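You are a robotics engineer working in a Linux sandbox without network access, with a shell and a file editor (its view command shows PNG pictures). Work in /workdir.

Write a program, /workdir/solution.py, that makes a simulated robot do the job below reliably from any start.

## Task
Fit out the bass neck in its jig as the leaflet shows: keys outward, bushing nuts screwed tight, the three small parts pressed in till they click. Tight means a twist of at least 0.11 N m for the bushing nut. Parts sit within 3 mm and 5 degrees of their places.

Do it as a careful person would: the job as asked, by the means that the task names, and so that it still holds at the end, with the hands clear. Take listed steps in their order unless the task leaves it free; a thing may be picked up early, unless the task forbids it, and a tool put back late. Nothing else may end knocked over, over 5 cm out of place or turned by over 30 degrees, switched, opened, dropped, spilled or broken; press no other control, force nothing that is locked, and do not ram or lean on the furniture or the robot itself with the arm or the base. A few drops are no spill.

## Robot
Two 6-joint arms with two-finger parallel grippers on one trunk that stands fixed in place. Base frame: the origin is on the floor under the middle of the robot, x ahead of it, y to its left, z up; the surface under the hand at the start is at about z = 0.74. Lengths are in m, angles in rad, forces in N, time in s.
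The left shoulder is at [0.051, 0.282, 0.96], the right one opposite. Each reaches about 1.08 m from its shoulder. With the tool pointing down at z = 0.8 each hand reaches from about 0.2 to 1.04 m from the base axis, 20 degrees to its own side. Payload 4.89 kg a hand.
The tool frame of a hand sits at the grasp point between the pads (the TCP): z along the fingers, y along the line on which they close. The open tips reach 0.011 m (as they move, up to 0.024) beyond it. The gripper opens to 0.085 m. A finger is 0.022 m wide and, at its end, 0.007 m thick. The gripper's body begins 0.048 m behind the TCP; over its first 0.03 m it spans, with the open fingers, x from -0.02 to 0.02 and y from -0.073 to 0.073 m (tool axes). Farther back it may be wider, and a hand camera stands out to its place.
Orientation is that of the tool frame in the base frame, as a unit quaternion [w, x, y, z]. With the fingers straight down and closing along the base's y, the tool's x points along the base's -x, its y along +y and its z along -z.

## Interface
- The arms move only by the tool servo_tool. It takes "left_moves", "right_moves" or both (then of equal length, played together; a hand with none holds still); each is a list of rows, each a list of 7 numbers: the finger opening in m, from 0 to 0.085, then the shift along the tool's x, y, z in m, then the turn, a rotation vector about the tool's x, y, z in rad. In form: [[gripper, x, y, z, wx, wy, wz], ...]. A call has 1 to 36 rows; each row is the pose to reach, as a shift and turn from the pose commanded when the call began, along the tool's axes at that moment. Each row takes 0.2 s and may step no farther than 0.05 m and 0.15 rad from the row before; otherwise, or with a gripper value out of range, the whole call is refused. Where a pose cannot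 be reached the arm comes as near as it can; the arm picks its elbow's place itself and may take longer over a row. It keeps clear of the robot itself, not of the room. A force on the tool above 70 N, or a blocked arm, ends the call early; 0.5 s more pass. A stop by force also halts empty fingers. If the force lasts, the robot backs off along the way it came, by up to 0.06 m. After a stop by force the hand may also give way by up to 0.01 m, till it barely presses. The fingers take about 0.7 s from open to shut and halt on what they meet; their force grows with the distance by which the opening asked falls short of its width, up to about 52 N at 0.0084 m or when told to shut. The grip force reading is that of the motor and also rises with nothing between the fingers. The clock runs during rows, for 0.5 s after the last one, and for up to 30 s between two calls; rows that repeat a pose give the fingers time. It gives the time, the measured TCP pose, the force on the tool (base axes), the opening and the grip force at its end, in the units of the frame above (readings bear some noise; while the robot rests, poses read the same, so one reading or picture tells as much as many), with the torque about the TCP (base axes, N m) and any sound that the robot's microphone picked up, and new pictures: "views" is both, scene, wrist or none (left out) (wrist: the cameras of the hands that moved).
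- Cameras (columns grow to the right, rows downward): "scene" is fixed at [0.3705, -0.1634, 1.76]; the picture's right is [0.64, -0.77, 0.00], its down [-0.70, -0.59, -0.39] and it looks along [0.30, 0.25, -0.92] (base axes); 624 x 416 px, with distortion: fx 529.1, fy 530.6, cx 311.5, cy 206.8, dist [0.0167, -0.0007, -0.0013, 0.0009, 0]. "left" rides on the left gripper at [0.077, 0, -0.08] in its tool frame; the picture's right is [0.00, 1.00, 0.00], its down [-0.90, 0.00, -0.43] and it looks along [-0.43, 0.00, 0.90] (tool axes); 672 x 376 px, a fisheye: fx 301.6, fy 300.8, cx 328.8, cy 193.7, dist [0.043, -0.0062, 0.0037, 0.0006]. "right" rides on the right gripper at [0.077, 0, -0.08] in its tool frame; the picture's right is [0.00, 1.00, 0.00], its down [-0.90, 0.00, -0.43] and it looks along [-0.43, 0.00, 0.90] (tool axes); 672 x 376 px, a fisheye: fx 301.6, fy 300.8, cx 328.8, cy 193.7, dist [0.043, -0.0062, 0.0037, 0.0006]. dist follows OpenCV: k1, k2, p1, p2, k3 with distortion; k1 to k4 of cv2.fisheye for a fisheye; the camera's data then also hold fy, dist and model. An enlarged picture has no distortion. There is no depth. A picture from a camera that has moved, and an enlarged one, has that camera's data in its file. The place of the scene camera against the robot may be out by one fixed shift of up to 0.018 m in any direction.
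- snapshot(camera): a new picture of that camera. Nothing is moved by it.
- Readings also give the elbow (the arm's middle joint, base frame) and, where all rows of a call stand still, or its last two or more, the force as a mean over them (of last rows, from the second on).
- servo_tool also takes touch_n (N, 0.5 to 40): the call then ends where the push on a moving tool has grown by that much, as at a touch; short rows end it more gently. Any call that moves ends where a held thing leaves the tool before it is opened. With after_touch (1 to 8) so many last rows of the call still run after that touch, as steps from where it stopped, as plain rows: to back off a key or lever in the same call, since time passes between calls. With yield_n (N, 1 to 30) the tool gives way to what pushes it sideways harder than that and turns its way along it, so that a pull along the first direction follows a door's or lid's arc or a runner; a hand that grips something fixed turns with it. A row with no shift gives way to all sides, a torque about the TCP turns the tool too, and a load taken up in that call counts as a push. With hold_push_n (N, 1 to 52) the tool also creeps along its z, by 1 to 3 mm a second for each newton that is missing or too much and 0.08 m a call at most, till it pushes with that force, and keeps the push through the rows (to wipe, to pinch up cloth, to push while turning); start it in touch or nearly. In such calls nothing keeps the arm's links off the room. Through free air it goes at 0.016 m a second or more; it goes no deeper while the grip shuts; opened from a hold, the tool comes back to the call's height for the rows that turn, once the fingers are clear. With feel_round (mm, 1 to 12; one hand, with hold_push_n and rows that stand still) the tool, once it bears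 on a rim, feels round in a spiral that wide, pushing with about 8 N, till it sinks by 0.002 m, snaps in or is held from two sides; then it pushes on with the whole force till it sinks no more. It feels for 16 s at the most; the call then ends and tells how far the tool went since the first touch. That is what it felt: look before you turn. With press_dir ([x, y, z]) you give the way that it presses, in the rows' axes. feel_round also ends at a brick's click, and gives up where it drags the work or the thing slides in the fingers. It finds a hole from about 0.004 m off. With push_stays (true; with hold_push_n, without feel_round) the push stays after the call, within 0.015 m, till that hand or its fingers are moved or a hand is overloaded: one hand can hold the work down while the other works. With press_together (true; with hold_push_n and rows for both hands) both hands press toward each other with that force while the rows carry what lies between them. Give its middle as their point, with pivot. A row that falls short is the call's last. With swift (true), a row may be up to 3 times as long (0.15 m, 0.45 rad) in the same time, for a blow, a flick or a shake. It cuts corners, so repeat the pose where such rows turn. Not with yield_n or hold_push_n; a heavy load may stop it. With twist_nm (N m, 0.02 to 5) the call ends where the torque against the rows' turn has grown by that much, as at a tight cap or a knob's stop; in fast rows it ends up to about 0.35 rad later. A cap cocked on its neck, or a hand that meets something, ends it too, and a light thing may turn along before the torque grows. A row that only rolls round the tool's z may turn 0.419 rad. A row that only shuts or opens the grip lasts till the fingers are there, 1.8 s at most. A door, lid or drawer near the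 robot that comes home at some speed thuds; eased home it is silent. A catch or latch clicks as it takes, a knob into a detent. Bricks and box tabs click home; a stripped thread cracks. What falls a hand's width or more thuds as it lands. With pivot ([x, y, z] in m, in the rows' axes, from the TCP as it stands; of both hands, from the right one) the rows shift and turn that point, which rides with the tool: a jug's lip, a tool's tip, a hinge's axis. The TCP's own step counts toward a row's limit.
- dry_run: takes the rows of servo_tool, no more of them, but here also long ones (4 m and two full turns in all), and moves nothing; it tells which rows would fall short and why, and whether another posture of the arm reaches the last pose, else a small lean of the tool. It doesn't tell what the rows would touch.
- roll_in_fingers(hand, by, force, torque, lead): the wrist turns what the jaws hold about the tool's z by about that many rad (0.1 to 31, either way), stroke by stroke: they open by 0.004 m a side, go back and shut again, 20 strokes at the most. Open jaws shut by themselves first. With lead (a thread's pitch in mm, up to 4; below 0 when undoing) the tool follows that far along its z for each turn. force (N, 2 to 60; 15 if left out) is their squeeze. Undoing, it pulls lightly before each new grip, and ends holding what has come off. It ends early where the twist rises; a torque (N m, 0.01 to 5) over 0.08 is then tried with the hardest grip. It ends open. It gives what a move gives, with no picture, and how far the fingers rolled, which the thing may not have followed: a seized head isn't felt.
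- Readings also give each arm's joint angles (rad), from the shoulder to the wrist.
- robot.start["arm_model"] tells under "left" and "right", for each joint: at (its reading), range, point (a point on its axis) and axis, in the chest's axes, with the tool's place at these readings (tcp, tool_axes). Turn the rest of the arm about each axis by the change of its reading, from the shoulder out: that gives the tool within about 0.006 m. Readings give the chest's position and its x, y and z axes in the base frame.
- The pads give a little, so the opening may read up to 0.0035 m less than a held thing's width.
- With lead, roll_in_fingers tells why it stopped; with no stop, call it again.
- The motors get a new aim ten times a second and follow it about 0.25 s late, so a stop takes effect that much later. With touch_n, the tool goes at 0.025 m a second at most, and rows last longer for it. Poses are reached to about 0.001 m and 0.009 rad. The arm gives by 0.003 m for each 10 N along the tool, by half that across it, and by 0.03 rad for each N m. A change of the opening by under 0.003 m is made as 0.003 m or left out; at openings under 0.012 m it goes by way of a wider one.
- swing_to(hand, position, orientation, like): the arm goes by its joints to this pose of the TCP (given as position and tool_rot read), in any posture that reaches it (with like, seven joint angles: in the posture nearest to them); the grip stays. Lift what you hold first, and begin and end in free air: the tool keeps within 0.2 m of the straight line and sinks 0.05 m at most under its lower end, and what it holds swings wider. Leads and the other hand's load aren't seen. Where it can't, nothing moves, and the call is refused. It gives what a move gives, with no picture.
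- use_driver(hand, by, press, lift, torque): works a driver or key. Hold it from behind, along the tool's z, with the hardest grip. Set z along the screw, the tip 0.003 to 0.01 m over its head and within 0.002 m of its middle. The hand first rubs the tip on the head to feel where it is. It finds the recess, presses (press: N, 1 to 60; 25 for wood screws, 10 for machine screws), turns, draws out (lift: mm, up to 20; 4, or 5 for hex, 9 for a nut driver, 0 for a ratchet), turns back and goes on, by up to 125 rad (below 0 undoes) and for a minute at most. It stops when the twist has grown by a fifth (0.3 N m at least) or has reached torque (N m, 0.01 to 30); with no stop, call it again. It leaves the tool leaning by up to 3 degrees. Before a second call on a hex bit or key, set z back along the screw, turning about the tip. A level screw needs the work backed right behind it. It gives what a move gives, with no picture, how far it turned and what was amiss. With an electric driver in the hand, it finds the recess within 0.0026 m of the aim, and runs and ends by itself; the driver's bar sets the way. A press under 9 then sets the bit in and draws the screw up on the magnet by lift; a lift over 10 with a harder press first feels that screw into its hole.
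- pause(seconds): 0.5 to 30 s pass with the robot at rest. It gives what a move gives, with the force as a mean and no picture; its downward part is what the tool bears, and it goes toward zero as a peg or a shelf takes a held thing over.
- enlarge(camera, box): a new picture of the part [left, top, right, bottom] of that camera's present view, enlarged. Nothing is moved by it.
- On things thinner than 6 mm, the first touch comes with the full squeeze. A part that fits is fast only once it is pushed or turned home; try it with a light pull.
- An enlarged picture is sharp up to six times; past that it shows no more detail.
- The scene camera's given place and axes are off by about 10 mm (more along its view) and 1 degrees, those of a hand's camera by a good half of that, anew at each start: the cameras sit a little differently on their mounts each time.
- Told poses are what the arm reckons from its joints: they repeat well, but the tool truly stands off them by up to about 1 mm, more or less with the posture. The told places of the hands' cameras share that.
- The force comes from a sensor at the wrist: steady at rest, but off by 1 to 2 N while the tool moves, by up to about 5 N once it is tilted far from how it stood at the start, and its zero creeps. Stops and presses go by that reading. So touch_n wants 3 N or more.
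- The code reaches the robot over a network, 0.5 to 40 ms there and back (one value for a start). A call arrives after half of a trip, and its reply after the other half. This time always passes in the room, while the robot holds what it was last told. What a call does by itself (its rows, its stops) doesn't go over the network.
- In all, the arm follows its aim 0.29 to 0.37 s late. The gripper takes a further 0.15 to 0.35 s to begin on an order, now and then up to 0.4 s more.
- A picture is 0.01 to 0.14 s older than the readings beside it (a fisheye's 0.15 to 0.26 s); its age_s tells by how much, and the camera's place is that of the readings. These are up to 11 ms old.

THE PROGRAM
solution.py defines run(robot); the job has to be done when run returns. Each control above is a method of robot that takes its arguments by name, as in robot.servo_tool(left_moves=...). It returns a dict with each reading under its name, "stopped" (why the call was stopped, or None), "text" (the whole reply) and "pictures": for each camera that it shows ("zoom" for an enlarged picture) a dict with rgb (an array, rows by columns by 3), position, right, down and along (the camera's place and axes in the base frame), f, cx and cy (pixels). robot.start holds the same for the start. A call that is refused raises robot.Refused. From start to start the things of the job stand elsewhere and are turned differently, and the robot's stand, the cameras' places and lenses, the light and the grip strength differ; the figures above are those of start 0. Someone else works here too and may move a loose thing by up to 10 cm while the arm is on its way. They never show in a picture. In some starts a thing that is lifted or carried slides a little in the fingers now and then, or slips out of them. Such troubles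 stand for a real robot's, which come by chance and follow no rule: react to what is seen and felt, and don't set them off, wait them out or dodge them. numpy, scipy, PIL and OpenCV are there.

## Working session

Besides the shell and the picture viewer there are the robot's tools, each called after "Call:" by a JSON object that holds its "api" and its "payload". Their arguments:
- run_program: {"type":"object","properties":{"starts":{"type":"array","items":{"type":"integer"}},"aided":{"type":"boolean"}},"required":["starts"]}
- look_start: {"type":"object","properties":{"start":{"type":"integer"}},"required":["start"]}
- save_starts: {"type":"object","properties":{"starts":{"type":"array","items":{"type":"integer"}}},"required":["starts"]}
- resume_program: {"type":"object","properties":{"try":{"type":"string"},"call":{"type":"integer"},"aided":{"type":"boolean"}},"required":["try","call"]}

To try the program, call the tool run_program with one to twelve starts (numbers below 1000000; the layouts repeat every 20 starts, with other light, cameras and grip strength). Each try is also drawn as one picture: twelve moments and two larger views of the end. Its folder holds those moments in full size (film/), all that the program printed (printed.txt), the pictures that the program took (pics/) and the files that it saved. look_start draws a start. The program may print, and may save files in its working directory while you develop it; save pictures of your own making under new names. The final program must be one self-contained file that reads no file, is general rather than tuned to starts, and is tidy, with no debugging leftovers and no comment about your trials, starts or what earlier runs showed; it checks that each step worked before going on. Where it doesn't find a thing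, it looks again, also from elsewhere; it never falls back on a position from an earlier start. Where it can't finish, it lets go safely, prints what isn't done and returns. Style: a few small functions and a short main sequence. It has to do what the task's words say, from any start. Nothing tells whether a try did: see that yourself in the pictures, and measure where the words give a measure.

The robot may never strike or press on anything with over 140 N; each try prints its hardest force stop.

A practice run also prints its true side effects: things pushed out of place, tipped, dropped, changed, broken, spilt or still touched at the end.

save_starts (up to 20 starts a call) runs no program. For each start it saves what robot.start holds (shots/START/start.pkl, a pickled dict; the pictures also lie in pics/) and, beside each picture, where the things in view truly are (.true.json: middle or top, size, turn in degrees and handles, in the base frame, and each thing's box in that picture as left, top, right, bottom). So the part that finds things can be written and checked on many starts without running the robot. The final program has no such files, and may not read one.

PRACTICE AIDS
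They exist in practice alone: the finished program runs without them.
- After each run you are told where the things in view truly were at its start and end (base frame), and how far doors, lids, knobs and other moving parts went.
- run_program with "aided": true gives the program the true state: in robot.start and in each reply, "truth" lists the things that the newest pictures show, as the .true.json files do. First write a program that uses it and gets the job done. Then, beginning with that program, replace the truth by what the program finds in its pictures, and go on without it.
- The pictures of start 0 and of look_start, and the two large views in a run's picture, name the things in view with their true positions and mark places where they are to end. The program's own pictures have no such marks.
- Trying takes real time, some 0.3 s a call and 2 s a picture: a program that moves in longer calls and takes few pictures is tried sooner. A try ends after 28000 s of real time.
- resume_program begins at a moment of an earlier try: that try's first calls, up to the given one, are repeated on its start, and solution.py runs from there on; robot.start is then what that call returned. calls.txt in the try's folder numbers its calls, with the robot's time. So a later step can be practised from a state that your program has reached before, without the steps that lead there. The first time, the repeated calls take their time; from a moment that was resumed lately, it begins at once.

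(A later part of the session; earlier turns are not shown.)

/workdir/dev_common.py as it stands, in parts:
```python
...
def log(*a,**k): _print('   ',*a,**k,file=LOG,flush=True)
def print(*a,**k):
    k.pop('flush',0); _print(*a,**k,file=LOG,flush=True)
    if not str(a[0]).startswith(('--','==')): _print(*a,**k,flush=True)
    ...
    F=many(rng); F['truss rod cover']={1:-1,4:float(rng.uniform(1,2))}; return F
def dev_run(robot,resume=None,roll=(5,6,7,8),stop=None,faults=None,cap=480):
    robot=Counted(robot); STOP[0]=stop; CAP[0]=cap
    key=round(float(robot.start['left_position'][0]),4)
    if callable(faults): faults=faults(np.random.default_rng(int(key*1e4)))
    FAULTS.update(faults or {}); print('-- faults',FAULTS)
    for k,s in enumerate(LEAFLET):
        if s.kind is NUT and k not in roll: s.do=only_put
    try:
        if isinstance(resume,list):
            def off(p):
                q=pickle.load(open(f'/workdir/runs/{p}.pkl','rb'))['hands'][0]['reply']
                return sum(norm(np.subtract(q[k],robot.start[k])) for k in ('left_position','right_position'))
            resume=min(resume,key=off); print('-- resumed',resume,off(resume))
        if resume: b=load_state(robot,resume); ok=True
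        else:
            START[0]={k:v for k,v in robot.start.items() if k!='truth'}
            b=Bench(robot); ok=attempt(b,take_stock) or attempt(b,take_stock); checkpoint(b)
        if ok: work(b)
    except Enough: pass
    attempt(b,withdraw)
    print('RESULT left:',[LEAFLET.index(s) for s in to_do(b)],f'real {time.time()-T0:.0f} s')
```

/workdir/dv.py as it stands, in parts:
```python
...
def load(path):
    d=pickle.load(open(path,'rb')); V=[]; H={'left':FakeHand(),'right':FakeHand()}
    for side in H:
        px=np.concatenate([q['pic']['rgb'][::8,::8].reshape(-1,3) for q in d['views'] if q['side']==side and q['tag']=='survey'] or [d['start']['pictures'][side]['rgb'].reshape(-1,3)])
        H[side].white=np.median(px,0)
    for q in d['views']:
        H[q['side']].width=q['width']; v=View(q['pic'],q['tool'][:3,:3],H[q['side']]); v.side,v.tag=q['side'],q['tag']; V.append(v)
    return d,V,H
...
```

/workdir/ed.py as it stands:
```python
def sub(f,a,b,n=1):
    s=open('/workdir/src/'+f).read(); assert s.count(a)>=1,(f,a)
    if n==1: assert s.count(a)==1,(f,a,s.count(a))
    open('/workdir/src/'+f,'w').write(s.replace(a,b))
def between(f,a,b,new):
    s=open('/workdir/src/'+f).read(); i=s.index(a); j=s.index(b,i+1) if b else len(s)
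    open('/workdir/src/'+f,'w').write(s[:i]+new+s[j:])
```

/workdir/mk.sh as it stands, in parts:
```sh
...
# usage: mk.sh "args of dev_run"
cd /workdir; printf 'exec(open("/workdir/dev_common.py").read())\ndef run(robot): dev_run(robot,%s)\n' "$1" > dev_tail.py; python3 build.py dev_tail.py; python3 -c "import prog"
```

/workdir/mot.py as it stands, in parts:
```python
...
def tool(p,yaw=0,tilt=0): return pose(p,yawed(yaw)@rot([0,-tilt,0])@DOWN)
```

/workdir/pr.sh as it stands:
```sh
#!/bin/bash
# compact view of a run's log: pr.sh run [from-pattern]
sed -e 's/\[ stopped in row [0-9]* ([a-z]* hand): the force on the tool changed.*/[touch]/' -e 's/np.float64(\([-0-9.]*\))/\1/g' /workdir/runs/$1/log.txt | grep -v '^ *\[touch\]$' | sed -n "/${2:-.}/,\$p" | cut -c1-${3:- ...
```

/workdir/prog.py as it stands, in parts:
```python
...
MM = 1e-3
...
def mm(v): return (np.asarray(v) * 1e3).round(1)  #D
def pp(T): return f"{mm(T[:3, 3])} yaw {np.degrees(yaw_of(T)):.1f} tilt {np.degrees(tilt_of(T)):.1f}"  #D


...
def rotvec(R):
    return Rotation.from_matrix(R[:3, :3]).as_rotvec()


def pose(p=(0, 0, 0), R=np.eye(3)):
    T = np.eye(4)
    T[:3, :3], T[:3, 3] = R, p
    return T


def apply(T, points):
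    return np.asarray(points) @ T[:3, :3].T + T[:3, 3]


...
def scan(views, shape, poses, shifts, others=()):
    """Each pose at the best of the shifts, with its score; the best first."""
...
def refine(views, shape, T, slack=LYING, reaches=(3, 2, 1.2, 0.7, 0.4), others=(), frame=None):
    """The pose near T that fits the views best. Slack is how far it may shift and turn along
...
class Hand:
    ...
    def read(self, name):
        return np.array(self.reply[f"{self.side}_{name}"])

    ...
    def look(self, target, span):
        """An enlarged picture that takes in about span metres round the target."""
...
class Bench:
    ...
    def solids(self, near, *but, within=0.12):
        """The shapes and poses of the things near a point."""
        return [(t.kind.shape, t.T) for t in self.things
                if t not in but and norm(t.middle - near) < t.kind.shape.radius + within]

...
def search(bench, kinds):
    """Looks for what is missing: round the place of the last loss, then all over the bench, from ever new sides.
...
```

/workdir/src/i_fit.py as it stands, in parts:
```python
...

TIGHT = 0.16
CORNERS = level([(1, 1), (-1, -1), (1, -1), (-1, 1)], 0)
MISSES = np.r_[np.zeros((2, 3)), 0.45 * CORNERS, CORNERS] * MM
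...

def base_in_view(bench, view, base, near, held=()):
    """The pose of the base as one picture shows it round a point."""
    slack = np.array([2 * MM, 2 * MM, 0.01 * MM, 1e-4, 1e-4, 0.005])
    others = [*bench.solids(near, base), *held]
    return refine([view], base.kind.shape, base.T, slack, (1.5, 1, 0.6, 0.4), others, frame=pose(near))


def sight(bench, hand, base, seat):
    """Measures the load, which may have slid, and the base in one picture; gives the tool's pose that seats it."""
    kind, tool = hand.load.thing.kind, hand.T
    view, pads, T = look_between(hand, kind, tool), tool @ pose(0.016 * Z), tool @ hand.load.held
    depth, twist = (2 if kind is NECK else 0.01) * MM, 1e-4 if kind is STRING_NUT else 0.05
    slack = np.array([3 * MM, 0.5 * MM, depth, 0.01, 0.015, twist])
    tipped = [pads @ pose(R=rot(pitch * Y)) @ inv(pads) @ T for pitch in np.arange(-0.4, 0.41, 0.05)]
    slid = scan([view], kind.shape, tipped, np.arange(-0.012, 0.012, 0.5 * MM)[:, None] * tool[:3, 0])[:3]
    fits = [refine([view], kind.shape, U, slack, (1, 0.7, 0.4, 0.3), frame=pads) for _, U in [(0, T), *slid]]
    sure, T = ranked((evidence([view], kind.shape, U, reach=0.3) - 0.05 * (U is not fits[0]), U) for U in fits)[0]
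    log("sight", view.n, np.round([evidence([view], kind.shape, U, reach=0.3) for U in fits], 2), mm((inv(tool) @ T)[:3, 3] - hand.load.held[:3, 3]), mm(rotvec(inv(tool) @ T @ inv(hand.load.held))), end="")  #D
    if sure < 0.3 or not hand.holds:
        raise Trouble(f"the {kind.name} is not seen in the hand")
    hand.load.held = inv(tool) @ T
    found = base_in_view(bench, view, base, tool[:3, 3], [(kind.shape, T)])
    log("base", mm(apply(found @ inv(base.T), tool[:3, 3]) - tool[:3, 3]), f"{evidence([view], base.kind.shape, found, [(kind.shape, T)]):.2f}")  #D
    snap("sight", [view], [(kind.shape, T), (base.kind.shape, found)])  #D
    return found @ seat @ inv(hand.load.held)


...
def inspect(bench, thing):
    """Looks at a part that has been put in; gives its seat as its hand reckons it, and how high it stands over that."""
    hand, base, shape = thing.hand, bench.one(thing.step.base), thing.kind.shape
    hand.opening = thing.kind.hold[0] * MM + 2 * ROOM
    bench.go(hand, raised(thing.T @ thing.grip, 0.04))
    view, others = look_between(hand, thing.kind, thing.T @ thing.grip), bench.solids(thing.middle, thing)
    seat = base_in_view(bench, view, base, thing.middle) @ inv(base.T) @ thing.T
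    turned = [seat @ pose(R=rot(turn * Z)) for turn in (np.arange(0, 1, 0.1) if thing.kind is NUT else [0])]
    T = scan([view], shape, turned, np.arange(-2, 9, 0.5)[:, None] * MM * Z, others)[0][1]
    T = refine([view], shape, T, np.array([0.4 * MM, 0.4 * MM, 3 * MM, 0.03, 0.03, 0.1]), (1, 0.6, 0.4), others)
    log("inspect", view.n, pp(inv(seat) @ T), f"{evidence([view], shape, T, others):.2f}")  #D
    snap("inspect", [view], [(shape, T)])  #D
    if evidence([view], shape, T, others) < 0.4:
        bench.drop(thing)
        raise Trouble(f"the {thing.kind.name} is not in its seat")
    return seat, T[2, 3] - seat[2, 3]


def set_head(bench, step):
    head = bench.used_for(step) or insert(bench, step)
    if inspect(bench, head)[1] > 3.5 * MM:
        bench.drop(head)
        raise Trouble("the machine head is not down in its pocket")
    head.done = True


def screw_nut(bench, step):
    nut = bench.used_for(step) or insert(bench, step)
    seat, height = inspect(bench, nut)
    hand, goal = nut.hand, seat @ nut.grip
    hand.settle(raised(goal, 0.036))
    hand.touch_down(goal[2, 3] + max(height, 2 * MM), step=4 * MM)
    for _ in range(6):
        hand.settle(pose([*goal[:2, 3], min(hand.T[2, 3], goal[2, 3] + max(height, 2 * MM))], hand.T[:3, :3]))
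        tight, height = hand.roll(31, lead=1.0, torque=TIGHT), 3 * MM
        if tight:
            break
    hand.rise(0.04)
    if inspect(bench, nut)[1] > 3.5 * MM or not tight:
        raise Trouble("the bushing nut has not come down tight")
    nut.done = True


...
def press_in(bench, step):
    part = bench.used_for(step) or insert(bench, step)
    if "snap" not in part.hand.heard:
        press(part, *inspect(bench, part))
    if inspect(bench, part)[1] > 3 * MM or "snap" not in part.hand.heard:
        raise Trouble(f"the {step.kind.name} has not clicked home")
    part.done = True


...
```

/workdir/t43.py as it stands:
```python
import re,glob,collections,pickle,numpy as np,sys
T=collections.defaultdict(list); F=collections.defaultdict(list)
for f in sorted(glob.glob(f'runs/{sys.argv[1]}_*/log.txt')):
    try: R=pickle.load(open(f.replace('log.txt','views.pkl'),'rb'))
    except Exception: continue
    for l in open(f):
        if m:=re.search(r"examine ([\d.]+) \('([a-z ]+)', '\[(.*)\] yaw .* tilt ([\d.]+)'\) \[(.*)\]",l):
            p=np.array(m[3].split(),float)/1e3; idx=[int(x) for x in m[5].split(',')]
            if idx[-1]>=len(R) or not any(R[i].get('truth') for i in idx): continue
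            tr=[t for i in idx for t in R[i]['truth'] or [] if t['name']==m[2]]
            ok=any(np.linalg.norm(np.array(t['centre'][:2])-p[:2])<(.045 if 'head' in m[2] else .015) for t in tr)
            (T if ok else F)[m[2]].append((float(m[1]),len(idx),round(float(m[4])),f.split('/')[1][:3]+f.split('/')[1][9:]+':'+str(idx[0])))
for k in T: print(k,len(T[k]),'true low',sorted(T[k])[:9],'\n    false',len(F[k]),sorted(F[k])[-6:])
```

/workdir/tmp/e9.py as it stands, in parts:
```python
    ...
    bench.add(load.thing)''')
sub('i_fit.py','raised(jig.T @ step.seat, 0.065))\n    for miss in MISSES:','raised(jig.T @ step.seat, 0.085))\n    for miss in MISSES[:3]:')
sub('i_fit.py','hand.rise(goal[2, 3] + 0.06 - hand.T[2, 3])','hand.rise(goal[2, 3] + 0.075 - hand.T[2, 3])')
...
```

View /workdir/tmp/a.png

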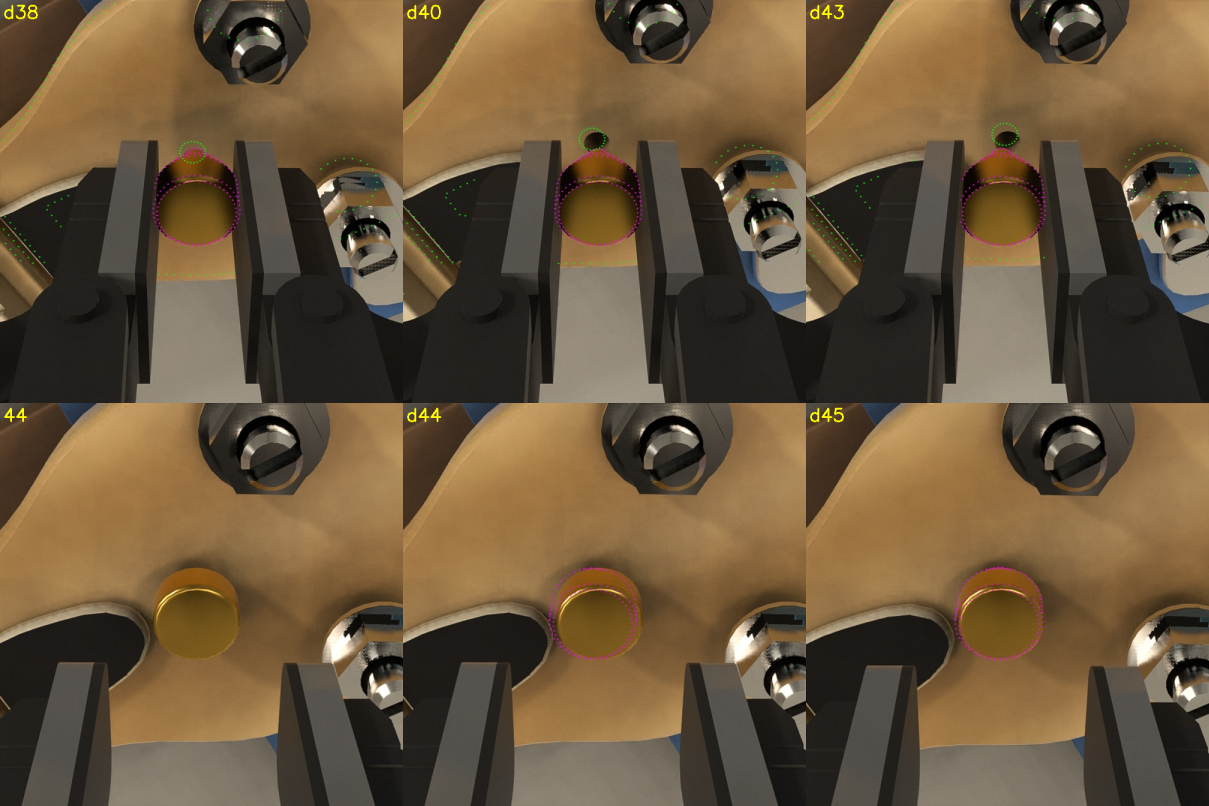

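```bash
cd /workdir && python3 - <<'E'
from ed import *
between('i_fit.py','def base_in_view(','def sight(','''def base_in_view(bench, hand, view, base, near, held=()):
    """The pose of the base as a close picture, and a wider one from the same stand, show it round a point."""
    slack = np.array([2 * MM, 2 * MM, 0.01 * MM, 1e-4, 1e-4, 0.005])
    views, others = [view, hand.look(near, 0.17)], [*bench.solids(near, base), *held]
    log("  bases", views[1].n, *(mm((inv(hand.T) @ pose(near) @ pose(apply(refine(V, base.kind.shape, base.T, slack, (1.5, 1, 0.6, 0.4), others, frame=pose(near)) @ inv(base.T), near) - near))[:2, 3] - apply(inv(hand.T), near)[:2]) for V in (views[:1], views[1:], views)))  #D
    return refine(views, base.kind.shape, base.T, slack, (1.5, 1, 0.6, 0.4), others, frame=pose(near))


''')
sub('i_fit.py','found = base_in_view(bench, view, base, tool[:3, 3], [(kind.shape, T)])','found = base_in_view(bench, hand, view, base, pads[:3, 3], [(kind.shape, T)])')
sub('i_fit.py','base_in_view(bench, view, base, thing.middle)','base_in_view(bench, hand, view, base, thing.middle)')
sub('i_fit.py','''    T = scan([view], shape, turned, np.arange(-2, 9, 0.5)[:, None] * MM * Z, others)[0][1]
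''','''    shifts = [(up * Z + aside * hand.T[:3, 1]) * MM for up, aside in product(np.arange(-2, 9, 0.5), (0, -1, 1))]
    T = scan([view], shape, turned, np.array(shifts), others)[0][1]
''')
sub('i_fit.py','''log("inspect", view.n, pp(inv(seat) @ T),''','''log("inspect", view.n, pp(inv(seat) @ T), "aside", mm((T - seat)[:3, 3] @ hand.T[:3, 1]),''')
sub('i_fit.py','''mm(rotvec(inv(tool) @ T @ inv(hand.load.held))), end="")''','''mm(rotvec(inv(tool) @ T @ inv(hand.load.held))))''')
s=open('dev_common.py').read()
s=s.replace("""def dev_run(""","""def heads(rng):
    return {'machine head':{int(k):float(rng.choice([rng.uniform(0,1),rng.uniform(.8,1.5)])) for k in rng.choice(np.arange(1,6),2,replace=False)}}
def dev_run(""")
open('dev_common.py','w').write(s)
E
./mk.sh "roll=(5,),faults=heads,cap=560"
```

```text
(no output)
```

Call:
{"api": "run_program", "payload": {"starts": [42,59], "aided": true}}

```text
start 42: the program ran to its end; ended at 2037 s after 1016 calls; force stops 0; side effects: none; picture: runs/038_start42/film.png
truly, at the start (base frame, m): bass neck middle [0.768, -0.184, 0.752], turned -89.0 degrees; machine head middle [0.396, -0.08, 0.766], turned 56.0 degrees; machine head middle [0.492, -0.073, 0.766], turned -47.0 degrees; machine head middle [0.378, -0.184, 0.766], turned -121.0 degrees; machine head middle [0.489, -0.256, 0.766], turned 11.0 degrees; bushing nut middle [0.712, 0.218, 0.748], turned -48.0 degrees; bushing nut middle [0.669, 0.223, 0.76], turned 5.0 degrees; bushing nut middle [0.487, 0.323, 0.748], turned -175.0 degrees; bushing nut middle [0.505, 0.065, 0.748], turned 83.0 degrees; string nut middle [0.602, -0.136, 0.755], turned 53.0 degrees; truss rod cover middle [0.373, 0.125, 0.744], turned -149.0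 degrees; string retainer middle [0.759, 0.196, 0.749], turned 113.0 degrees; parts board middle [0.588, 0.265, 0.749], turned -86.0 degrees; orange t-shirt middle [0.678, -0.676, 0.776], its own corners (two of the hem, then the upper outer ends) [[0.599, -0.68, 0.745], [0.671, -0.672, 0.745], [0.727, -0.774, 0.745], [0.623, -0.599, 0.745]], the middle of its top edge [0.762, -0.699, 0.749], 21% lying open; white tub middle [0.675, -0.685, 0.775], turned -90.0 degrees; bass neck leaflet middle [0.927, -0.179, 0.879], turned -88.0 degrees
truly, at the end (base frame, m): bass neck middle [0.613, -0.088, 0.785], turned -90.0 degrees; machine head middle [0.564, 0.129, 0.784], turned 90.0 degrees; machine head middle [0.66, 0.127, 0.784], turned -92.0 degrees; machine head middle [0.565, 0.076, 0.784], turned 90.0 degrees; machine head middle [0.661, 0.076, 0.784], turned -90.0 degrees; bushing nut middle [0.638, 0.076, 0.795], turned -60.0 degrees; bushing nut middle [0.637, 0.128, 0.789], turned 17.0 degrees; bushing nut middle [0.588, 0.076, 0.795], turned -120.0 degrees; bushing nut middle [0.587, 0.129, 0.795], turned 60.0 degrees; string nut middle [0.613, -0.006, 0.796], turned -90.0 degrees; truss rod cover middle [0.613, 0.022, 0.786], turned -89.0 degrees; string retainer middle [0.612, 0.051, 0.789], turned 88.0 degrees; clothes brush middle [0.365, -0.725, 0.818], turned -82.0 degrees; sticker roll middle [0.455, -0.74, 0.814], turned -90.0 degrees; folded orange t-shirt middle [0.407, -0.727, 0.792], turned -90.0 degrees; folded orange t-shirt middle [0.42, -0.728, 0.771], turned -89.0 degrees
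PRACTICE DROP of machine head at [464.6 -30.9 823.7]
Trouble: the machine head has slipped out
PRACTICE DROP of machine head at [483.1  -2.8 822.6]
Trouble: the machine head has slipped out
RESULT left: [] real 1981 s

start 59: the program ran to its end; ended at 2145 s after 1078 calls; force stops 0; side effects: none; picture: runs/038_start59/film.png
truly, at the start (base frame, m): bass neck middle [0.693, -0.236, 0.752], turned -91.0 degrees; machine head middle [0.422, -0.105, 0.766], turned -173.0 degrees; machine head middle [0.392, -0.011, 0.766], turned 177.0 degrees; machine head middle [0.392, -0.254, 0.766], turned 57.0 degrees; machine head middle [0.483, -0.341, 0.766], turned 79.0 degrees; bushing nut middle [0.397, 0.165, 0.748], turned -89.0 degrees; bushing nut middle [0.691, 0.214, 0.748], turned 100.0 degrees; bushing nut middle [0.612, 0.005, 0.75], turned 134.0 degrees; bushing nut middle [0.739, 0.073, 0.748], turned -141.0 degrees; string nut middle [0.636, 0.301, 0.754], turned 4.0 degrees; truss rod cover middle [0.546, -0.018, 0.756], turned -87.0 degrees; string retainer middle [0.324, 0.141, 0.749], turned 38.0 degrees; bass neck leaflet middle [0.887, -0.124, 0.879], turned -92.0 degrees; parts board middle [0.544, 0.248, 0.749], turned -86.0 degrees; bass body middle [0.586, 0.527, 0.767], turned -90.0 degrees
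truly, at the end (base frame, m): bass neck middle [0.562, -0.088, 0.785], turned -90.0 degrees; machine head middle [0.514, 0.128, 0.784], turned 90.0 degrees; machine head middle [0.61, 0.127, 0.784], turned -91.0 degrees; machine head middle [0.61, 0.076, 0.784], turned -90.0 degrees; machine head middle [0.514, 0.076, 0.784], turned 90.0 degrees; bushing nut middle [0.537, 0.128, 0.795], turned -121.0 degrees; bushing nut middle [0.587, 0.128, 0.789], turned 46.0 degrees; bushing nut middle [0.537, 0.076, 0.795], turned 119.0 degrees; bushing nut middle [0.587, 0.076, 0.795], turned 180.0 degrees; string nut middle [0.562, -0.006, 0.796], turned 90.0 degrees; truss rod cover middle [0.562, 0.022, 0.786], turned -90.0 degrees; string retainer middle [0.562, 0.05, 0.789], turned 74.0 degrees; sticker roll middle [0.405, -0.74, 0.814], turned -90.0 degrees; clothes brush middle [0.315, -0.725, 0.818], turned -82.0 degrees; folded orange t-shirt middle [0.357, -0.727, 0.792], turned -90.0 degrees; folded orange t-shirt middle [0.37, -0.728, 0.771], turned -89.0 degrees
PRACTICE DROP of machine head at [472.9  14.4 838. ]
Trouble: the machine head has slipped out
PRACTICE DROP of machine head at [ 512.4 -267.7  860.3]
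Trouble: the machine head has slipped out
Trouble: the bushing nut is not where it was
RESULT left: [] real 2025 s
```

```bash
cd /workdir; for r in 038_start42 038_start59; do ./pr.sh $r "step 8" 150 | grep "step\|bases\|in \[\|inspect\|pick\|base \["; done; grep -B8 -A8 "not where it was" runs/038_start59/log.txt | cut -c1-160
```

```text
-- step 8 bushing nut
    pick left bushing nut 180 e 0.83 [ 0.3 -0.  -0. ] yaw -85
      bases 182 [-0.8 -0.5] [-0.4 -0.7] [-0.7 -0.6]
    base [ 0.3 -0.8  0. ] 0.69
      bases 184 [-0.6 -0.4] [-0.1 -0.1] [-0.4 -0.2]
    base [ 0.3 -0.3 -0. ] 0.62
    in [ 0.1 -0.2  5.3] [-1.8  2.1  8.9]
      bases 186 [-0.9 -0.5] [-0.7 -0.6] [-0.8 -0.5]
    inspect 185 [-0.1  0.1  5.7] yaw -0.3 tilt 1.0 aside 0.0 0.77
-- step 9 string nut
    pick left string nut 189 e 0.77 [ 0.6 -0.4 -0. ] yaw -30
    pick right string nut 193 e 0.82 [-0.1 -0.1  0. ] yaw 151
    pick left string nut 197 e 0.93 [0. 0. 0.] yaw -30
      bases 199 [-0.2 -0.6] [-0.1 -0.7] [-0.2 -0.6]
    base [ 0.2 -0.6  0. ] 0.79
      bases 201 [-0.7 -0.5] [-0.5 -0.8] [-0.6 -0.7]
    base [ 0.6 -0.7  0. ] 0.75
    in [-0.1 -0.1  6.2] [-0.4  1.5  0. ]
      bases 203 [-0.7 -0.4] [-0.4 -0.4] [-0.5 -0.4]
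    base [ 0.5 -0.4  0. ] 0.75
    in [ 0.2 -0.3  6.1] [ 0.   0.7 -0.3]
      bases 205 [-0.8 -0.4] [-0.3 -0.7] [-0.4 -0.6]
    base [ 0.4 -0.6  0. ] 0.66
    in [0.2 0.1 0.3] [ 0.2 -0.4  8.3]
      bases 207 [-0.8 -0.4] [-0.6 -0.6] [-0.7 -0.5]
    inspect 206 [0.2 0.4 1.4] yaw 0.4 tilt 0.3 aside 0.2 0.93
      bases 209 [-0.6  0.1] [-0.5 -0.5] [-0.6 -0.4]
    inspect 208 [0.  0.3 0.1] yaw 0.3 tilt 0.2 aside 0.0 0.92
-- step 10 truss rod cover
    pick right truss rod cover 212 e 0.87 [-0.1  0.2  0. ] yaw 31
      bases 214 [ 0.2 -0.2] [ 0.3 -0.2] [ 0.2 -0.2]
    base [ 0.2 -0.2  0. ] 0.66
      bases 216 [ 0.3 -0.1] [ 0.5 -0.1] [ 0.4 -0.1]
    base [ 0.1 -0.4  0. ] 0.62
    in [0.8 0.4 4.7] [0.  0.1 1.1]
      bases 218 [0.3 0.1] [ 0.5 -0. ] [0.4 0.1]
    base [-0.1 -0.4  0. ] 0.65
    in [ 0.3 -0.1  1.3] [-0.7 -1.   7.7]
      bases 220 [0.2 0. ] [0.3 0. ] [0.3 0.1]
    inspect 219 [0.6 0.6 2.3] yaw 0.5 tilt 1.6 aside -0.6 0.86
      bases 222 [ 0.3 -0. ] [ 0.5 -0.1] [ 0.4 -0. ]
    inspect 221 [0.8 0.1 1.5] yaw 1.1 tilt 0.9 aside -0.1 0.87
-- step 11 string retainer
    pick left string retainer 225 e 0.79 [0.3 0.1 0. ] yaw 28
      bases 227 [-0.7 -0.3] [-0.4  0.1] [-0.5 -0.1]
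    base [ 0.5 -0.  -0. ] 0.55
      bases 229 [-1.2 -0.4] [-0.3  0.1] [-0.6  0.1]
    base [ 0.6  0.1 -0. ] 0.37
    in [ 0.4 -0.3  1.5] [-1.7  1.2  8.5]
      bases 231 [-0.6 -0.3] [-0.3  0.1] [-0.4  0.1]
    inspect 230 [-0.5 -0.7  2.4] yaw -0.7 tilt 1.2 aside -0.4 0.84
      bases 233 [-0.7 -0.3] [-0.5 -0. ] [-0.6 -0. ]
    inspect 232 [-0.5 -0.9  0.6] yaw -0.9 tilt 1.3 aside -0.5 0.84
-- step 8 bushing nut
    pick left bushing nut 192 e 0.62 [-0.1 -0.4  0. ] yaw -30
    pick left bushing nut 196 e 0.72 [ 0.1 -0.  -0. ] yaw -23
      bases 198 [-1.  -0.2] [-0.8 -0. ] [-0.9 -0.2]
    base [ 0.7 -0.6 -0. ] 0.55
      bases 200 [-0.5 -0.8] [-0.8 -0.3] [-0.8 -0.4]
    base [ 0.5 -0.7  0. ] 0.35
    in [ 0.1 -0.1  5.1] [0.1 0.5 8.4]
      bases 202 [ 0.1 -0.1] [-0.1 -0.8] [-0.1 -0.7]
    inspect 201 [ 0.5 -0.1  6.4] yaw -0.4 tilt 1.3 aside 0.2 0.76
-- step 9 string nut
    pick left string nut 205 e 0.86 [-0.2 -0.  -0. ] yaw 30
    pick left string nut 209 e 0.81 [-0.2  0.5  0. ] yaw 85
    pick left string nut 213 e 0.89 [ 0.1 -0.   0. ] yaw -90
      bases 215 [ 0.4 -0.4] [ 0.3 -0.7] [ 0.4 -0.5]
    base [-0.4 -0.5  0. ] 0.52
      bases 217 [ 0.4 -0.5] [ 0.  -0.3] [ 0.3 -0.4]
    base [-0.3 -0.4  0. ] 0.43
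    in [ 1.1 -0.3 -0.5] [0.2 0.1 6.9]
      bases 219 [-0.8 -0.1] [-0.9 -0.5] [-0.9 -0.3]
    inspect 218 [-0.1  0.7  0. ] yaw -0.0 tilt 0.3 aside -0.1 0.91
      bases 221 [-0.7 -0.3] [-0.8 -0.6] [-0.8 -0.4]
    inspect 220 [-0.2  0.4  0.2] yaw 0.0 tilt 0.2 aside -0.2 0.91
-- step 10 truss rod cover
    pick left truss rod cover 224 e 0.82 [ 0.2 -0.1  0. ] yaw -60
      bases 226 [-1.   0.4] [-0.8 -0.2] [-0.9  0.4]
    base [ 0.4 -0.9  0. ] 0.74
      bases 228 [-1.2 -0.1] [-0.8  0. ] [-1. -0.]
    base [-0. -1.  0.] 0.44
    in [-0.4 -0.4  4.7] [-0.8 -0.7  0.1]
      bases 230 [0.1 0.2] [-0.9  0.4] [-1.2  0.4]
    base [ 0.3 -1.2  0. ] 0.52
    in [-0.4 -0.4  4.9] [0.  0.2 0.4]
      bases 232 [-1.4  0.2] [-0.9  0.2] [-0.9  0.3]
    base [ 0.3 -1.   0. ] 0.36
    in [-0.2 -0.6  4.7] [-0.3 -0.1  0. ]
      bases 234 [ 0.  -0.1] [-0.9  0. ] [-1.2  0.2]
    base [ 0.2 -1.2  0. ] 0.48
    in [-0.  -0.2  4.6] [-0.3  0.1  0.2]
      bases 236 [-0.3 -0.4] [-1.   0.2] [-1.1 -0. ]
    base [-0.  -1.1  0. ] 0.33
    in [-0.   0.2  4.7] [-0.2 -1.   0.2]
      bases 238 [-1.3  0. ] [-1.  -0.1] [-1.2 -0. ]
    base [-0.  -1.2  0. ] 0.54
    in [ 0.2 -0.4  1.2] [-0.8  0.3  7.8]
      bases 240 [-0.7  0.5] [-0.6  0.5] [-0.6  0.5]
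    inspect 239 [-0.2  0.3  3. ] yaw 0.2 tilt 0.9 aside 0.3 0.84
      bases 242 [0.5 0.2] [-1.   0.3] [0.1 0.2]
    inspect 241 [0.1 0.8 2.5] yaw -0.2 tilt 1.8 aside 0.7 0.86
-- step 11 string retainer
    pick left string retainer 245 e 0.79 [ 0.6 -0.1  0. ] yaw -38
      bases 247 [-0.7 -0.2] [-0.6  0. ] [-0.6 -0. ]
    base [ 0.6 -0.   0. ] 0.38
      bases 249 [-1.2 -0.6] [-0.9  0.2] [-1.   0.2]
    base [1.  0.2 0. ] 0.37
    in [ 0.1 -0.1  1.8] [-2.4  1.6  9. ]
      bases 251 [ 0.2 -1.1] [-0.6 -0.5] [-0.4 -0.5]
    inspect 250 [-0.2  0.4  2.9] yaw -0.2 tilt 0.8 aside 0.3 0.84
      bases 253 [ 0.2 -0.7] [0.4 0.3] [0.4 0.2]
    inspect 252 [-0.  -0.4  2.3] yaw -0.3 tilt 1.1 aside -0.3 0.84
      bases 171 [-0.1 -0.1] [0.1 0.5] [0.1 0.2]
    inspect 170 [ 0.3 -0.3  6.5] yaw -0.9 tilt 1.4 aside -0.1 0.77
== state 9 at call 689, real 1370 s, cpu 182 s, sim None
    
-- step 7 bushing nut
    examine 1.01 ('bushing nut', '[738.6  71.5 740.3] yaw 38.9 tilt 0.6') [172, 173]
    merit -0.10 of 132
    pick left bushing nut 174 e 0.13 [-0. -0.  0.] yaw 9
Trouble: the bushing nut is not where it was
== state 10 at call 700, real 1388 s, cpu 184 s, sim 1550.8
    
-- step 7 bushing nut
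    survey 4 [175]
    spot 0.80 0.49 bushing nut [776.8 148.1 740.1] yaw 42.9 tilt 3.2
    spot 0.69 0.05 bushing nut [809.9  70.7 746. ] yaw -29.6 tilt 58.9
    spot 0.65 0.15 bushing nut [922.3  60.7 751.7] yaw -140.2 tilt 99.5
    spot 0.59 0.10 bushing nut [903.4 -67.1 752.9] yaw -159.2 tilt 112.1
```

```bash
cd /workdir && cat > t55.py <<'E'
import re,glob,collections,numpy as np
H=collections.defaultdict(list)
for f in sorted(glob.glob('runs/0[23]*/log.txt')):
    kind=None; done=False
    for l in open(f):
        if m:=re.match(r'-- step \d+ (.*)',l): kind=m[1]; done=kind=='machine head'
        if 'heard snap' in l or 'rose to the torque' in l: done=True
        if m:=re.search(r'inspect \d+ \[(.*?)\] .* ([\d.]+)$',l): H[kind,done].append((float(m[1].split()[2]),float(m[2])))
for k,v in sorted(H.items()): v=np.array(v); print(k,len(v),'h',np.sort(v[:,0])[[0,1,len(v)//2,-3,-2,-1]],'e',np.sort(v[:,1])[:4])
E
python3 t55.py; python3 t43.py 038
```

```text
('bushing nut', False) 92 h [1.5 1.7 6.  7.3 7.3 7.6] e [0.55 0.62 0.72 0.74]
('bushing nut', True) 34 h [-1.5 -1.2  0.5  2.3  2.5  2.6] e [0.63 0.68 0.72 0.73]
('machine head', True) 123 h [-1.3 -1.2 -0.3  2.   2.   2.1] e [0.55 0.57 0.57 0.57]
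('string nut', False) 14 h [0.  1.2 1.7 1.9 2.  2. ] e [0.69 0.86 0.9  0.91]
('string nut', True) 20 h [0.1 0.1 0.4 0.6 0.7 0.8] e [0.71 0.85 0.86 0.89]
('string retainer', False) 19 h [0.3 1.  2.2 2.6 2.8 2.9] e [0.49 0.53 0.81 0.81]
('string retainer', True) 19 h [-0.8 -0.6  0.7  1.5  1.5  2.3] e [0.56 0.59 0.71 0.8 ]
('truss rod cover', False) 19 h [0.3 1.3 2.7 3.5 3.5 4. ] e [0.76 0.8  0.81 0.83]
('truss rod cover', True) 19 h [0.6 1.  1.8 2.3 2.5 2.5] e [0.76 0.82 0.84 0.84]
machine head 24 true low [(1.05, 2, 0, '03859:59'), (1.08, 2, 0, '03859:120'), (1.08, 2, 0, '03859:91'), (1.08, 2, 0, '03859:93'), (1.09, 2, 0, '03859:102'), (1.09, 2, 0, '03859:111'), (1.09, 2, 0, '03859:118'), (1.1, 2, 0, '03842:92'), (1.1, 2, 0, '03842:94')] 
    false 0 []
bushing nut 20 true low [(0.87, 2, 65, '03859:67'), (0.95, 2, 60, '03859:148'), (0.96, 2, 61, '03859:190'), (1.01, 2, 1, '03859:172'), (1.02, 2, 0, '03859:53'), (1.03, 2, 2, '03842:56'), (1.08, 2, 1, '03859:57'), (1.1, 2, 0, '03859:181'), (1.1, 2, 1, '03859:51')] 
    false 0 []
string retainer 4 true low [(1.32, 2, 0, '03842:58'), (1.37, 2, 1, '03842:223'), (1.46, 2, 1, '03859:243'), (1.46, 2, 1, '03859:55')] 
    false 0 []
truss rod cover 5 true low [(1.3, 2, 0, '03859:65'), (1.34, 2, 0, '03859:131'), (1.34, 2, 0, '03859:222'), (1.36, 2, 0, '03842:210'), (1.38, 2, 1, '03842:68')] 
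    false 0 []
string nut 9 true low [(1.1, 2, 99, '03859:73'), (1.24, 2, 88, '03859:207'), (1.25, 2, 89, '03842:132'), (1.27, 2, 1, '03859:211'), (1.28, 2, 86, '03842:191'), (1.29, 2, 90, '03842:72'), (1.29, 2, 102, '03859:203'), (1.32, 2, 0, '03842:195'), (1.32, 2, 180, '03842:187')] 
    false 0 []
```

```bash
cd /workdir && python3 - <<'E'
from ed import *
sub('i_fit.py','TIGHT = 0.16\n','TIGHT, PROUD = 0.16, 4 * MM\n')
sub('i_fit.py','if inspect(bench, head)[1] > 3.5 * MM:','if inspect(bench, head)[1] > PROUD:')
sub('i_fit.py','if inspect(bench, nut)[1] > 3.5 * MM or','if inspect(bench, nut)[1] > PROUD or')
sub('i_fit.py','if inspect(bench, part)[1] > 3 * MM or','if inspect(bench, part)[1] > PROUD or')
s=open('src/i_fit.py').read(); s=''.join(l for l in s.splitlines(True) if 'log("  bases"' not in l); open('src/i_fit.py','w').write(s)
s=open('dev_common.py').read()
s=s.replace("""def dev_run(""","""def mixed(rng):
    def share(): return float(rng.choice([rng.uniform(0,1),rng.uniform(.7,1),rng.uniform(1,2)]))
    return {'bass neck':{1:float(rng.uniform(.1,1))},'machine head':{int(rng.integers(2,5)):float(rng.uniform(.7,1.5))},'bushing nut':{int(k):share() for k in rng.choice(np.arange(1,6),2,replace=False)},
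            str(rng.choice(['string nut','truss rod cover','string retainer'])):{1:share()}}
def dev_run(""")
open('dev_common.py','w').write(s)
E
./mk.sh "roll=(),faults=mixed,cap=640"; cp -r src tmp/src_v8
```

```text
(no output)
```

Call:
{"api": "run_program", "payload": {"starts": [61,64,74,68], "aided": true}}

```text
start 61: the program ran to its end; ended at 4402 s after 1621 calls; force stops 0; side effects: none; picture: runs/039_start61/film.png
truly, at the start (base frame, m): bass neck middle [0.742, -0.24, 0.752], turned -85.0 degrees; machine head middle [0.763, 0.128, 0.766], turned 165.0 degrees; machine head middle [0.475, -0.115, 0.766], turned -92.0 degrees; machine head middle [0.554, -0.455, 0.766], turned -148.0 degrees; machine head middle [0.374, -0.211, 0.766], turned 12.0 degrees; bushing nut middle [0.543, -0.026, 0.748], turned -145.0 degrees; bushing nut middle [0.631, 0.267, 0.76], turned 134.0 degrees; bushing nut middle [0.512, 0.313, 0.748], turned 36.0 degrees; bushing nut middle [0.463, 0.306, 0.748], turned -179.0 degrees; string nut middle [0.823, 0.215, 0.743], turned -65.0 degrees; truss rod cover middle [0.751, 0.208, 0.744], turned -14.0 degrees; string retainer middle [0.362, 0.329, 0.749], turned 64.0 degrees; parts board middle [0.595, 0.245, 0.749], turned -90.0 degrees; orange t-shirt middle [0.678, -0.676, 0.776], its own corners (two of the hem, then the upper outer ends) [[0.599, -0.68, 0.745], [0.671, -0.672, 0.745], [0.727, -0.774, 0.745], [0.623, -0.599, 0.745]], the middle of its top edge [0.762, -0.699, 0.749], 21% lying open; white tub middle [0.675, -0.685, 0.775], turned -90.0 degrees
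truly, at the end (base frame, m): bass neck middle [0.612, -0.088, 0.785], turned -90.0 degrees; machine head middle [0.66, 0.128, 0.784], turned -91.0 degrees; machine head middle [0.564, 0.128, 0.784], turned 91.0 degrees; machine head middle [0.564, 0.076, 0.784], turned 91.0 degrees; machine head middle [0.66, 0.076, 0.784], turned -90.0 degrees; bushing nut middle [0.587, 0.128, 0.795], turned -180.0 degrees; bushing nut middle [0.637, 0.128, 0.795], turned 120.0 degrees; bushing nut middle [0.637, 0.076, 0.795], turned 3.0 degrees; bushing nut middle [0.587, 0.076, 0.795], turned 108.0 degrees; string nut middle [0.823, 0.215, 0.743], turned -65.0 degrees; truss rod cover middle [0.751, 0.208, 0.744], turned -14.0 degrees; string retainer middle [0.362, 0.329, 0.749], turned 64.0 degrees; clothes brush middle [0.365, -0.725, 0.818], turned -82.0 degrees; sticker roll middle [0.455, -0.74, 0.814], turned -90.0 degrees; folded orange t-shirt middle [0.407, -0.727, 0.792], turned -90.0 degrees; folded orange t-shirt middle [0.42, -0.728, 0.771], turned -89.0 degrees
PRACTICE DROP of machine head at [573.7  97.4 841.8]
Trouble: the machine head has slipped out
PRACTICE DROP of bass neck at [ 646.7 -131.9  885.8]
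Trouble: the bass neck has slipped out
PRACTICE DROP of bushing nut at [489.5 283.2 815.2]
Trouble: the bushing nut has slipped out
PRACTICE DROP of bushing nut at [587.2  76.5 859.2]
Trouble: the bushing nut has slipped out
Trouble: no loose bushing nut is found
Trouble: no loose bushing nut is found
Trouble: no loose bushing nut is found
Trouble: no loose bushing nut is found
Trouble: no loose bushing nut is found
Trouble: no loose bushing nut is found
Trouble: no loose bushing nut is found
Trouble: no loose bushing nut is found
Trouble: no loose bushing nut is found
RESULT left: [8, 9, 10, 11] real 4345 s

start 64: the program ran to its end; ended at 4212 s after 1448 calls; force stops 0; side effects: none; picture: runs/039_start64/film.png
truly, at the start (base frame, m): bass neck middle [0.691, -0.048, 0.752], turned -96.0 degrees; machine head middle [0.31, 0.074, 0.766], turned 165.0 degrees; machine head middle [0.45, -0.231, 0.766], turned -70.0 degrees; machine head middle [0.447, -0.095, 0.766], turned 50.0 degrees; machine head middle [0.573, -0.315, 0.766], turned -107.0 degrees; bushing nut middle [0.39, 0.226, 0.748], turned -83.0 degrees; bushing nut middle [0.417, 0.063, 0.748], turned -105.0 degrees; bushing nut middle [0.43, -0.012, 0.748], turned -92.0 degrees; bushing nut middle [0.7, 0.262, 0.748], turned -114.0 degrees; string nut middle [0.298, 0.277, 0.743], turned -141.0 degrees; truss rod cover middle [0.547, 0.028, 0.756], turned -153.0 degrees; string retainer middle [0.334, 0.326, 0.749], turned 102.0 degrees; parts board middle [0.545, 0.295, 0.749], turned -90.0 degrees; bass neck leaflet middle [0.879, -0.07, 0.879], turned -86.0 degrees; bass body middle [0.586, 0.577, 0.767], turned -90.0 degrees; bass body leaflet middle [0.874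, 0.57, 0.879], turned -90.0 degrees
truly, at the end (base frame, m): bass neck middle [0.486, -0.071, 0.786], turned -111.0 degrees; machine head middle [0.611, 0.19, 0.791], turned -103.0 degrees; machine head middle [0.61, 0.126, 0.785], turned -90.0 degrees; machine head middle [0.514, 0.178, 0.785], turned 90.0 degrees; machine head middle [0.514, 0.126, 0.785], turned 89.0 degrees; bushing nut middle [0.39, 0.226, 0.748], turned -83.0 degrees; bushing nut middle [0.417, 0.063, 0.748], turned -105.0 degrees; bushing nut middle [0.43, -0.012, 0.748], turned -92.0 degrees; bushing nut middle [0.7, 0.262, 0.748], turned -114.0 degrees; string nut middle [0.298, 0.277, 0.743], turned -141.0 degrees; truss rod cover middle [0.371, -0.099, 0.744], turned -150.0 degrees; string retainer middle [0.334, 0.326, 0.749], turned 102.0 degrees; sticker roll middle [0.405, -0.69, 0.814], turned -90.0 degrees; clothes brush middle [0.315, -0.675, 0.818], turned -82.0 degrees; folded orange t-shirt middle [0.357, -0.677, 0.792], turned -90.0 degrees; folded orange t-shirt middle [0.361, -0.675, 0.75], turned -91.0 degrees
PRACTICE DROP of machine head at [538.5  45.5 836.7]
Trouble: the machine head has slipped out
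Trouble: the truss rod cover has slipped out
PRACTICE DROP of bass neck at [625.3 -47.6 882.1]
Trouble: the bass neck has slipped out
Trouble: the bass neck has slipped out
Trouble: no loose machine head is found
Trouble: no loose machine head is found
Trouble: no loose machine head is found
Trouble: no loose machine head is found
Trouble: no loose machine head is found
Trouble: no loose machine head is found
Trouble: no loose machine head is found
Trouble: no loose machine head is found
Trouble: no loose machine head is found
RESULT left: [0, 4, 5, 6, 7, 8, 9, 10, 11] real 4268 s

start 74: the program ran to its end; ended at 1668 s after 755 calls; force stops 0; side effects: none; picture: runs/039_start74/film.png
truly, at the start (base frame, m): bass neck middle [0.79, -0.339, 0.752], turned -97.0 degrees; machine head middle [0.399, 0.04, 0.766], turned 52.0 degrees; machine head middle [0.571, -0.373, 0.766], turned 123.0 degrees; machine head middle [0.439, -0.405, 0.766], turned 55.0 degrees; machine head middle [0.594, -0.511, 0.766], turned 118.0 degrees; bushing nut middle [0.771, 0.031, 0.748], turned 18.0 degrees; bushing nut middle [0.521, 0.108, 0.75], turned 134.0 degrees; bushing nut middle [0.656, -0.177, 0.76], turned 23.0 degrees; bushing nut middle [0.506, -0.082, 0.748], turned -144.0 degrees; string nut middle [0.697, 0.183, 0.755], turned 105.0 degrees; truss rod cover middle [0.869, 0.029, 0.744], turned 135.0 degrees; string retainer middle [0.45, -0.123, 0.749], turned -156.0 degrees; parts board middle [0.634, 0.137, 0.749], turned -91.0 degrees
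truly, at the end (base frame, m): bass neck middle [0.7, -0.241, 0.792], turned -93.0 degrees; machine head middle [0.71, 0.028, 0.785], turned -90.0 degrees; machine head middle [0.614, 0.027, 0.785], turned 91.0 degrees; machine head middle [0.71, -0.025, 0.784], turned -90.0 degrees; machine head middle [0.614, -0.024, 0.785], turned 90.0 degrees; bushing nut middle [0.771, 0.031, 0.748], turned 18.0 degrees; bushing nut middle [0.521, 0.108, 0.75], turned 134.0 degrees; bushing nut middle [0.521, -0.198, 0.748], turned 31.0 degrees; bushing nut middle [0.506, -0.082, 0.748], turned -144.0 degrees; string nut middle [0.697, 0.183, 0.755], turned 105.0 degrees; truss rod cover middle [0.869, 0.029, 0.744], turned 135.0 degrees; string retainer middle [0.45, -0.123, 0.749], turned -156.0 degrees; clothes brush middle [0.415, -0.825, 0.818], turned -82.0 degrees; folded orange t-shirt middle [0.457, -0.827, 0.792], turned -90.0 degrees; sticker roll middle [0.505, -0.84, 0.814], turned -90.0 degrees; folded orange t-shirt middle [0.47, -0.828, 0.771], turned -89.0 degrees
PRACTICE DROP of machine head at [636.5  25.4 847.9]
Trouble: the machine head has slipped out
PRACTICE DROP of bass neck at [ 702.8 -242.8  883.2]
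Trouble: the bass neck has slipped out
Trouble: the neck is out of the fingers' reach
Trouble: the neck is out of the fingers' reach
Trouble: the neck is out of the fingers' reach
Trouble: the neck is out of the fingers' reach
Trouble: the neck is out of the fingers' reach
Trouble: the neck is out of the fingers' reach
Trouble: the neck is out of the fingers' reach
Trouble: the neck is out of the fingers' reach
Trouble: the neck is out of the fingers' reach
RESULT left: [4, 5, 6, 7, 8, 9, 10, 11] real 1536 s

start 68: the program ran to its end; ended at 3100 s after 1616 calls; force stops 1, the hardest at 105 N; side effects: none; picture: runs/039_start68/film.png
truly, at the start (base frame, m): bass neck middle [0.719, -0.265, 0.752], turned -91.0 degrees; machine head middle [0.728, 0.087, 0.766], turned -47.0 degrees; machine head middle [0.412, -0.168, 0.766], turned 25.0 degrees; machine head middle [0.328, -0.248, 0.766], turned 111.0 degrees; machine head middle [0.45, -0.452, 0.766], turned 151.0 degrees; bushing nut middle [0.373, 0.08, 0.748], turned -167.0 degrees; bushing nut middle [0.419, 0.248, 0.748], turned -159.0 degrees; bushing nut middle [0.473, 0.274, 0.748], turned -139.0 degrees; bushing nut middle [0.409, 0.155, 0.748], turned 88.0 degrees; string nut middle [0.423, -0.043, 0.743], turned -12.0 degrees; truss rod cover middle [0.756, 0.181, 0.744], turned 102.0 degrees; string retainer middle [0.476, -0.084, 0.749], turned -64.0 degrees; parts board middle [0.545, 0.195, 0.749], turned -90.0 degrees; bass neck leaflet middle [0.87, -0.129, 0.879], turned -89.0 degrees; orange t-shirt middle [0.628, -0.726, 0.776], its own corners (two of the hem, then the upper outer ends) [[0.549, -0.73, 0.745], [0.621, -0.722, 0.745], [0.677, -0.824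, 0.745], [0.573, -0.649, 0.745]], the middle of its top edge [0.712, -0.749, 0.749], 21% lying open
truly, at the end (base frame, m): bass neck middle [0.563, -0.138, 0.785], turned -90.0 degrees; machine head middle [0.61, 0.077, 0.784], turned -90.0 degrees; machine head middle [0.514, 0.078, 0.784], turned 90.0 degrees; machine head middle [0.61, 0.025, 0.784], turned -90.0 degrees; machine head middle [0.514, 0.026, 0.784], turned 90.0 degrees; bushing nut middle [0.587, 0.077, 0.795], turned 180.0 degrees; bushing nut middle [0.587, 0.025, 0.795], turned 180.0 degrees; bushing nut middle [0.537, 0.078, 0.795], turned 120.0 degrees; bushing nut middle [0.537, 0.026, 0.795], turned -60.0 degrees; string nut middle [0.562, -0.057, 0.796], turned 90.0 degrees; truss rod cover middle [0.562, -0.029, 0.786], turned -89.0 degrees; string retainer middle [0.562, 0.0, 0.789], turned -84.0 degrees; sticker roll middle [0.405, -0.79, 0.814], turned -90.0 degrees; clothes brush middle [0.315, -0.775, 0.818], turned -82.0 degrees; folded orange t-shirt middle [0.357, -0.777, 0.792], turned -90.0 degrees; folded orange t-shirt middle [0.37, -0.778, 0.771], turned -89.0 degrees
PRACTICE DROP of machine head at [586.6  27.  827.1]
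Trouble: the machine head has slipped out
PRACTICE DROP of bass neck at [ 608.3 -179.3  884.2]
Trouble: the bass neck has slipped out
Trouble: the left hand has not got to where it should
Trouble: the bass neck has slipped out
PRACTICE DROP of bushing nut at [461.7 133.6 820.2]
Trouble: the bushing nut has slipped out
PRACTICE DROP of bushing nut at [482.6 164.8 825. ]
Trouble: the bushing nut has slipped out
PRACTICE DROP of string nut at [385.5 -31.1 789.3]
Trouble: the string nut has slipped out
Trouble: the string nut does not come to stand
RESULT left: [] real 2940 s
```

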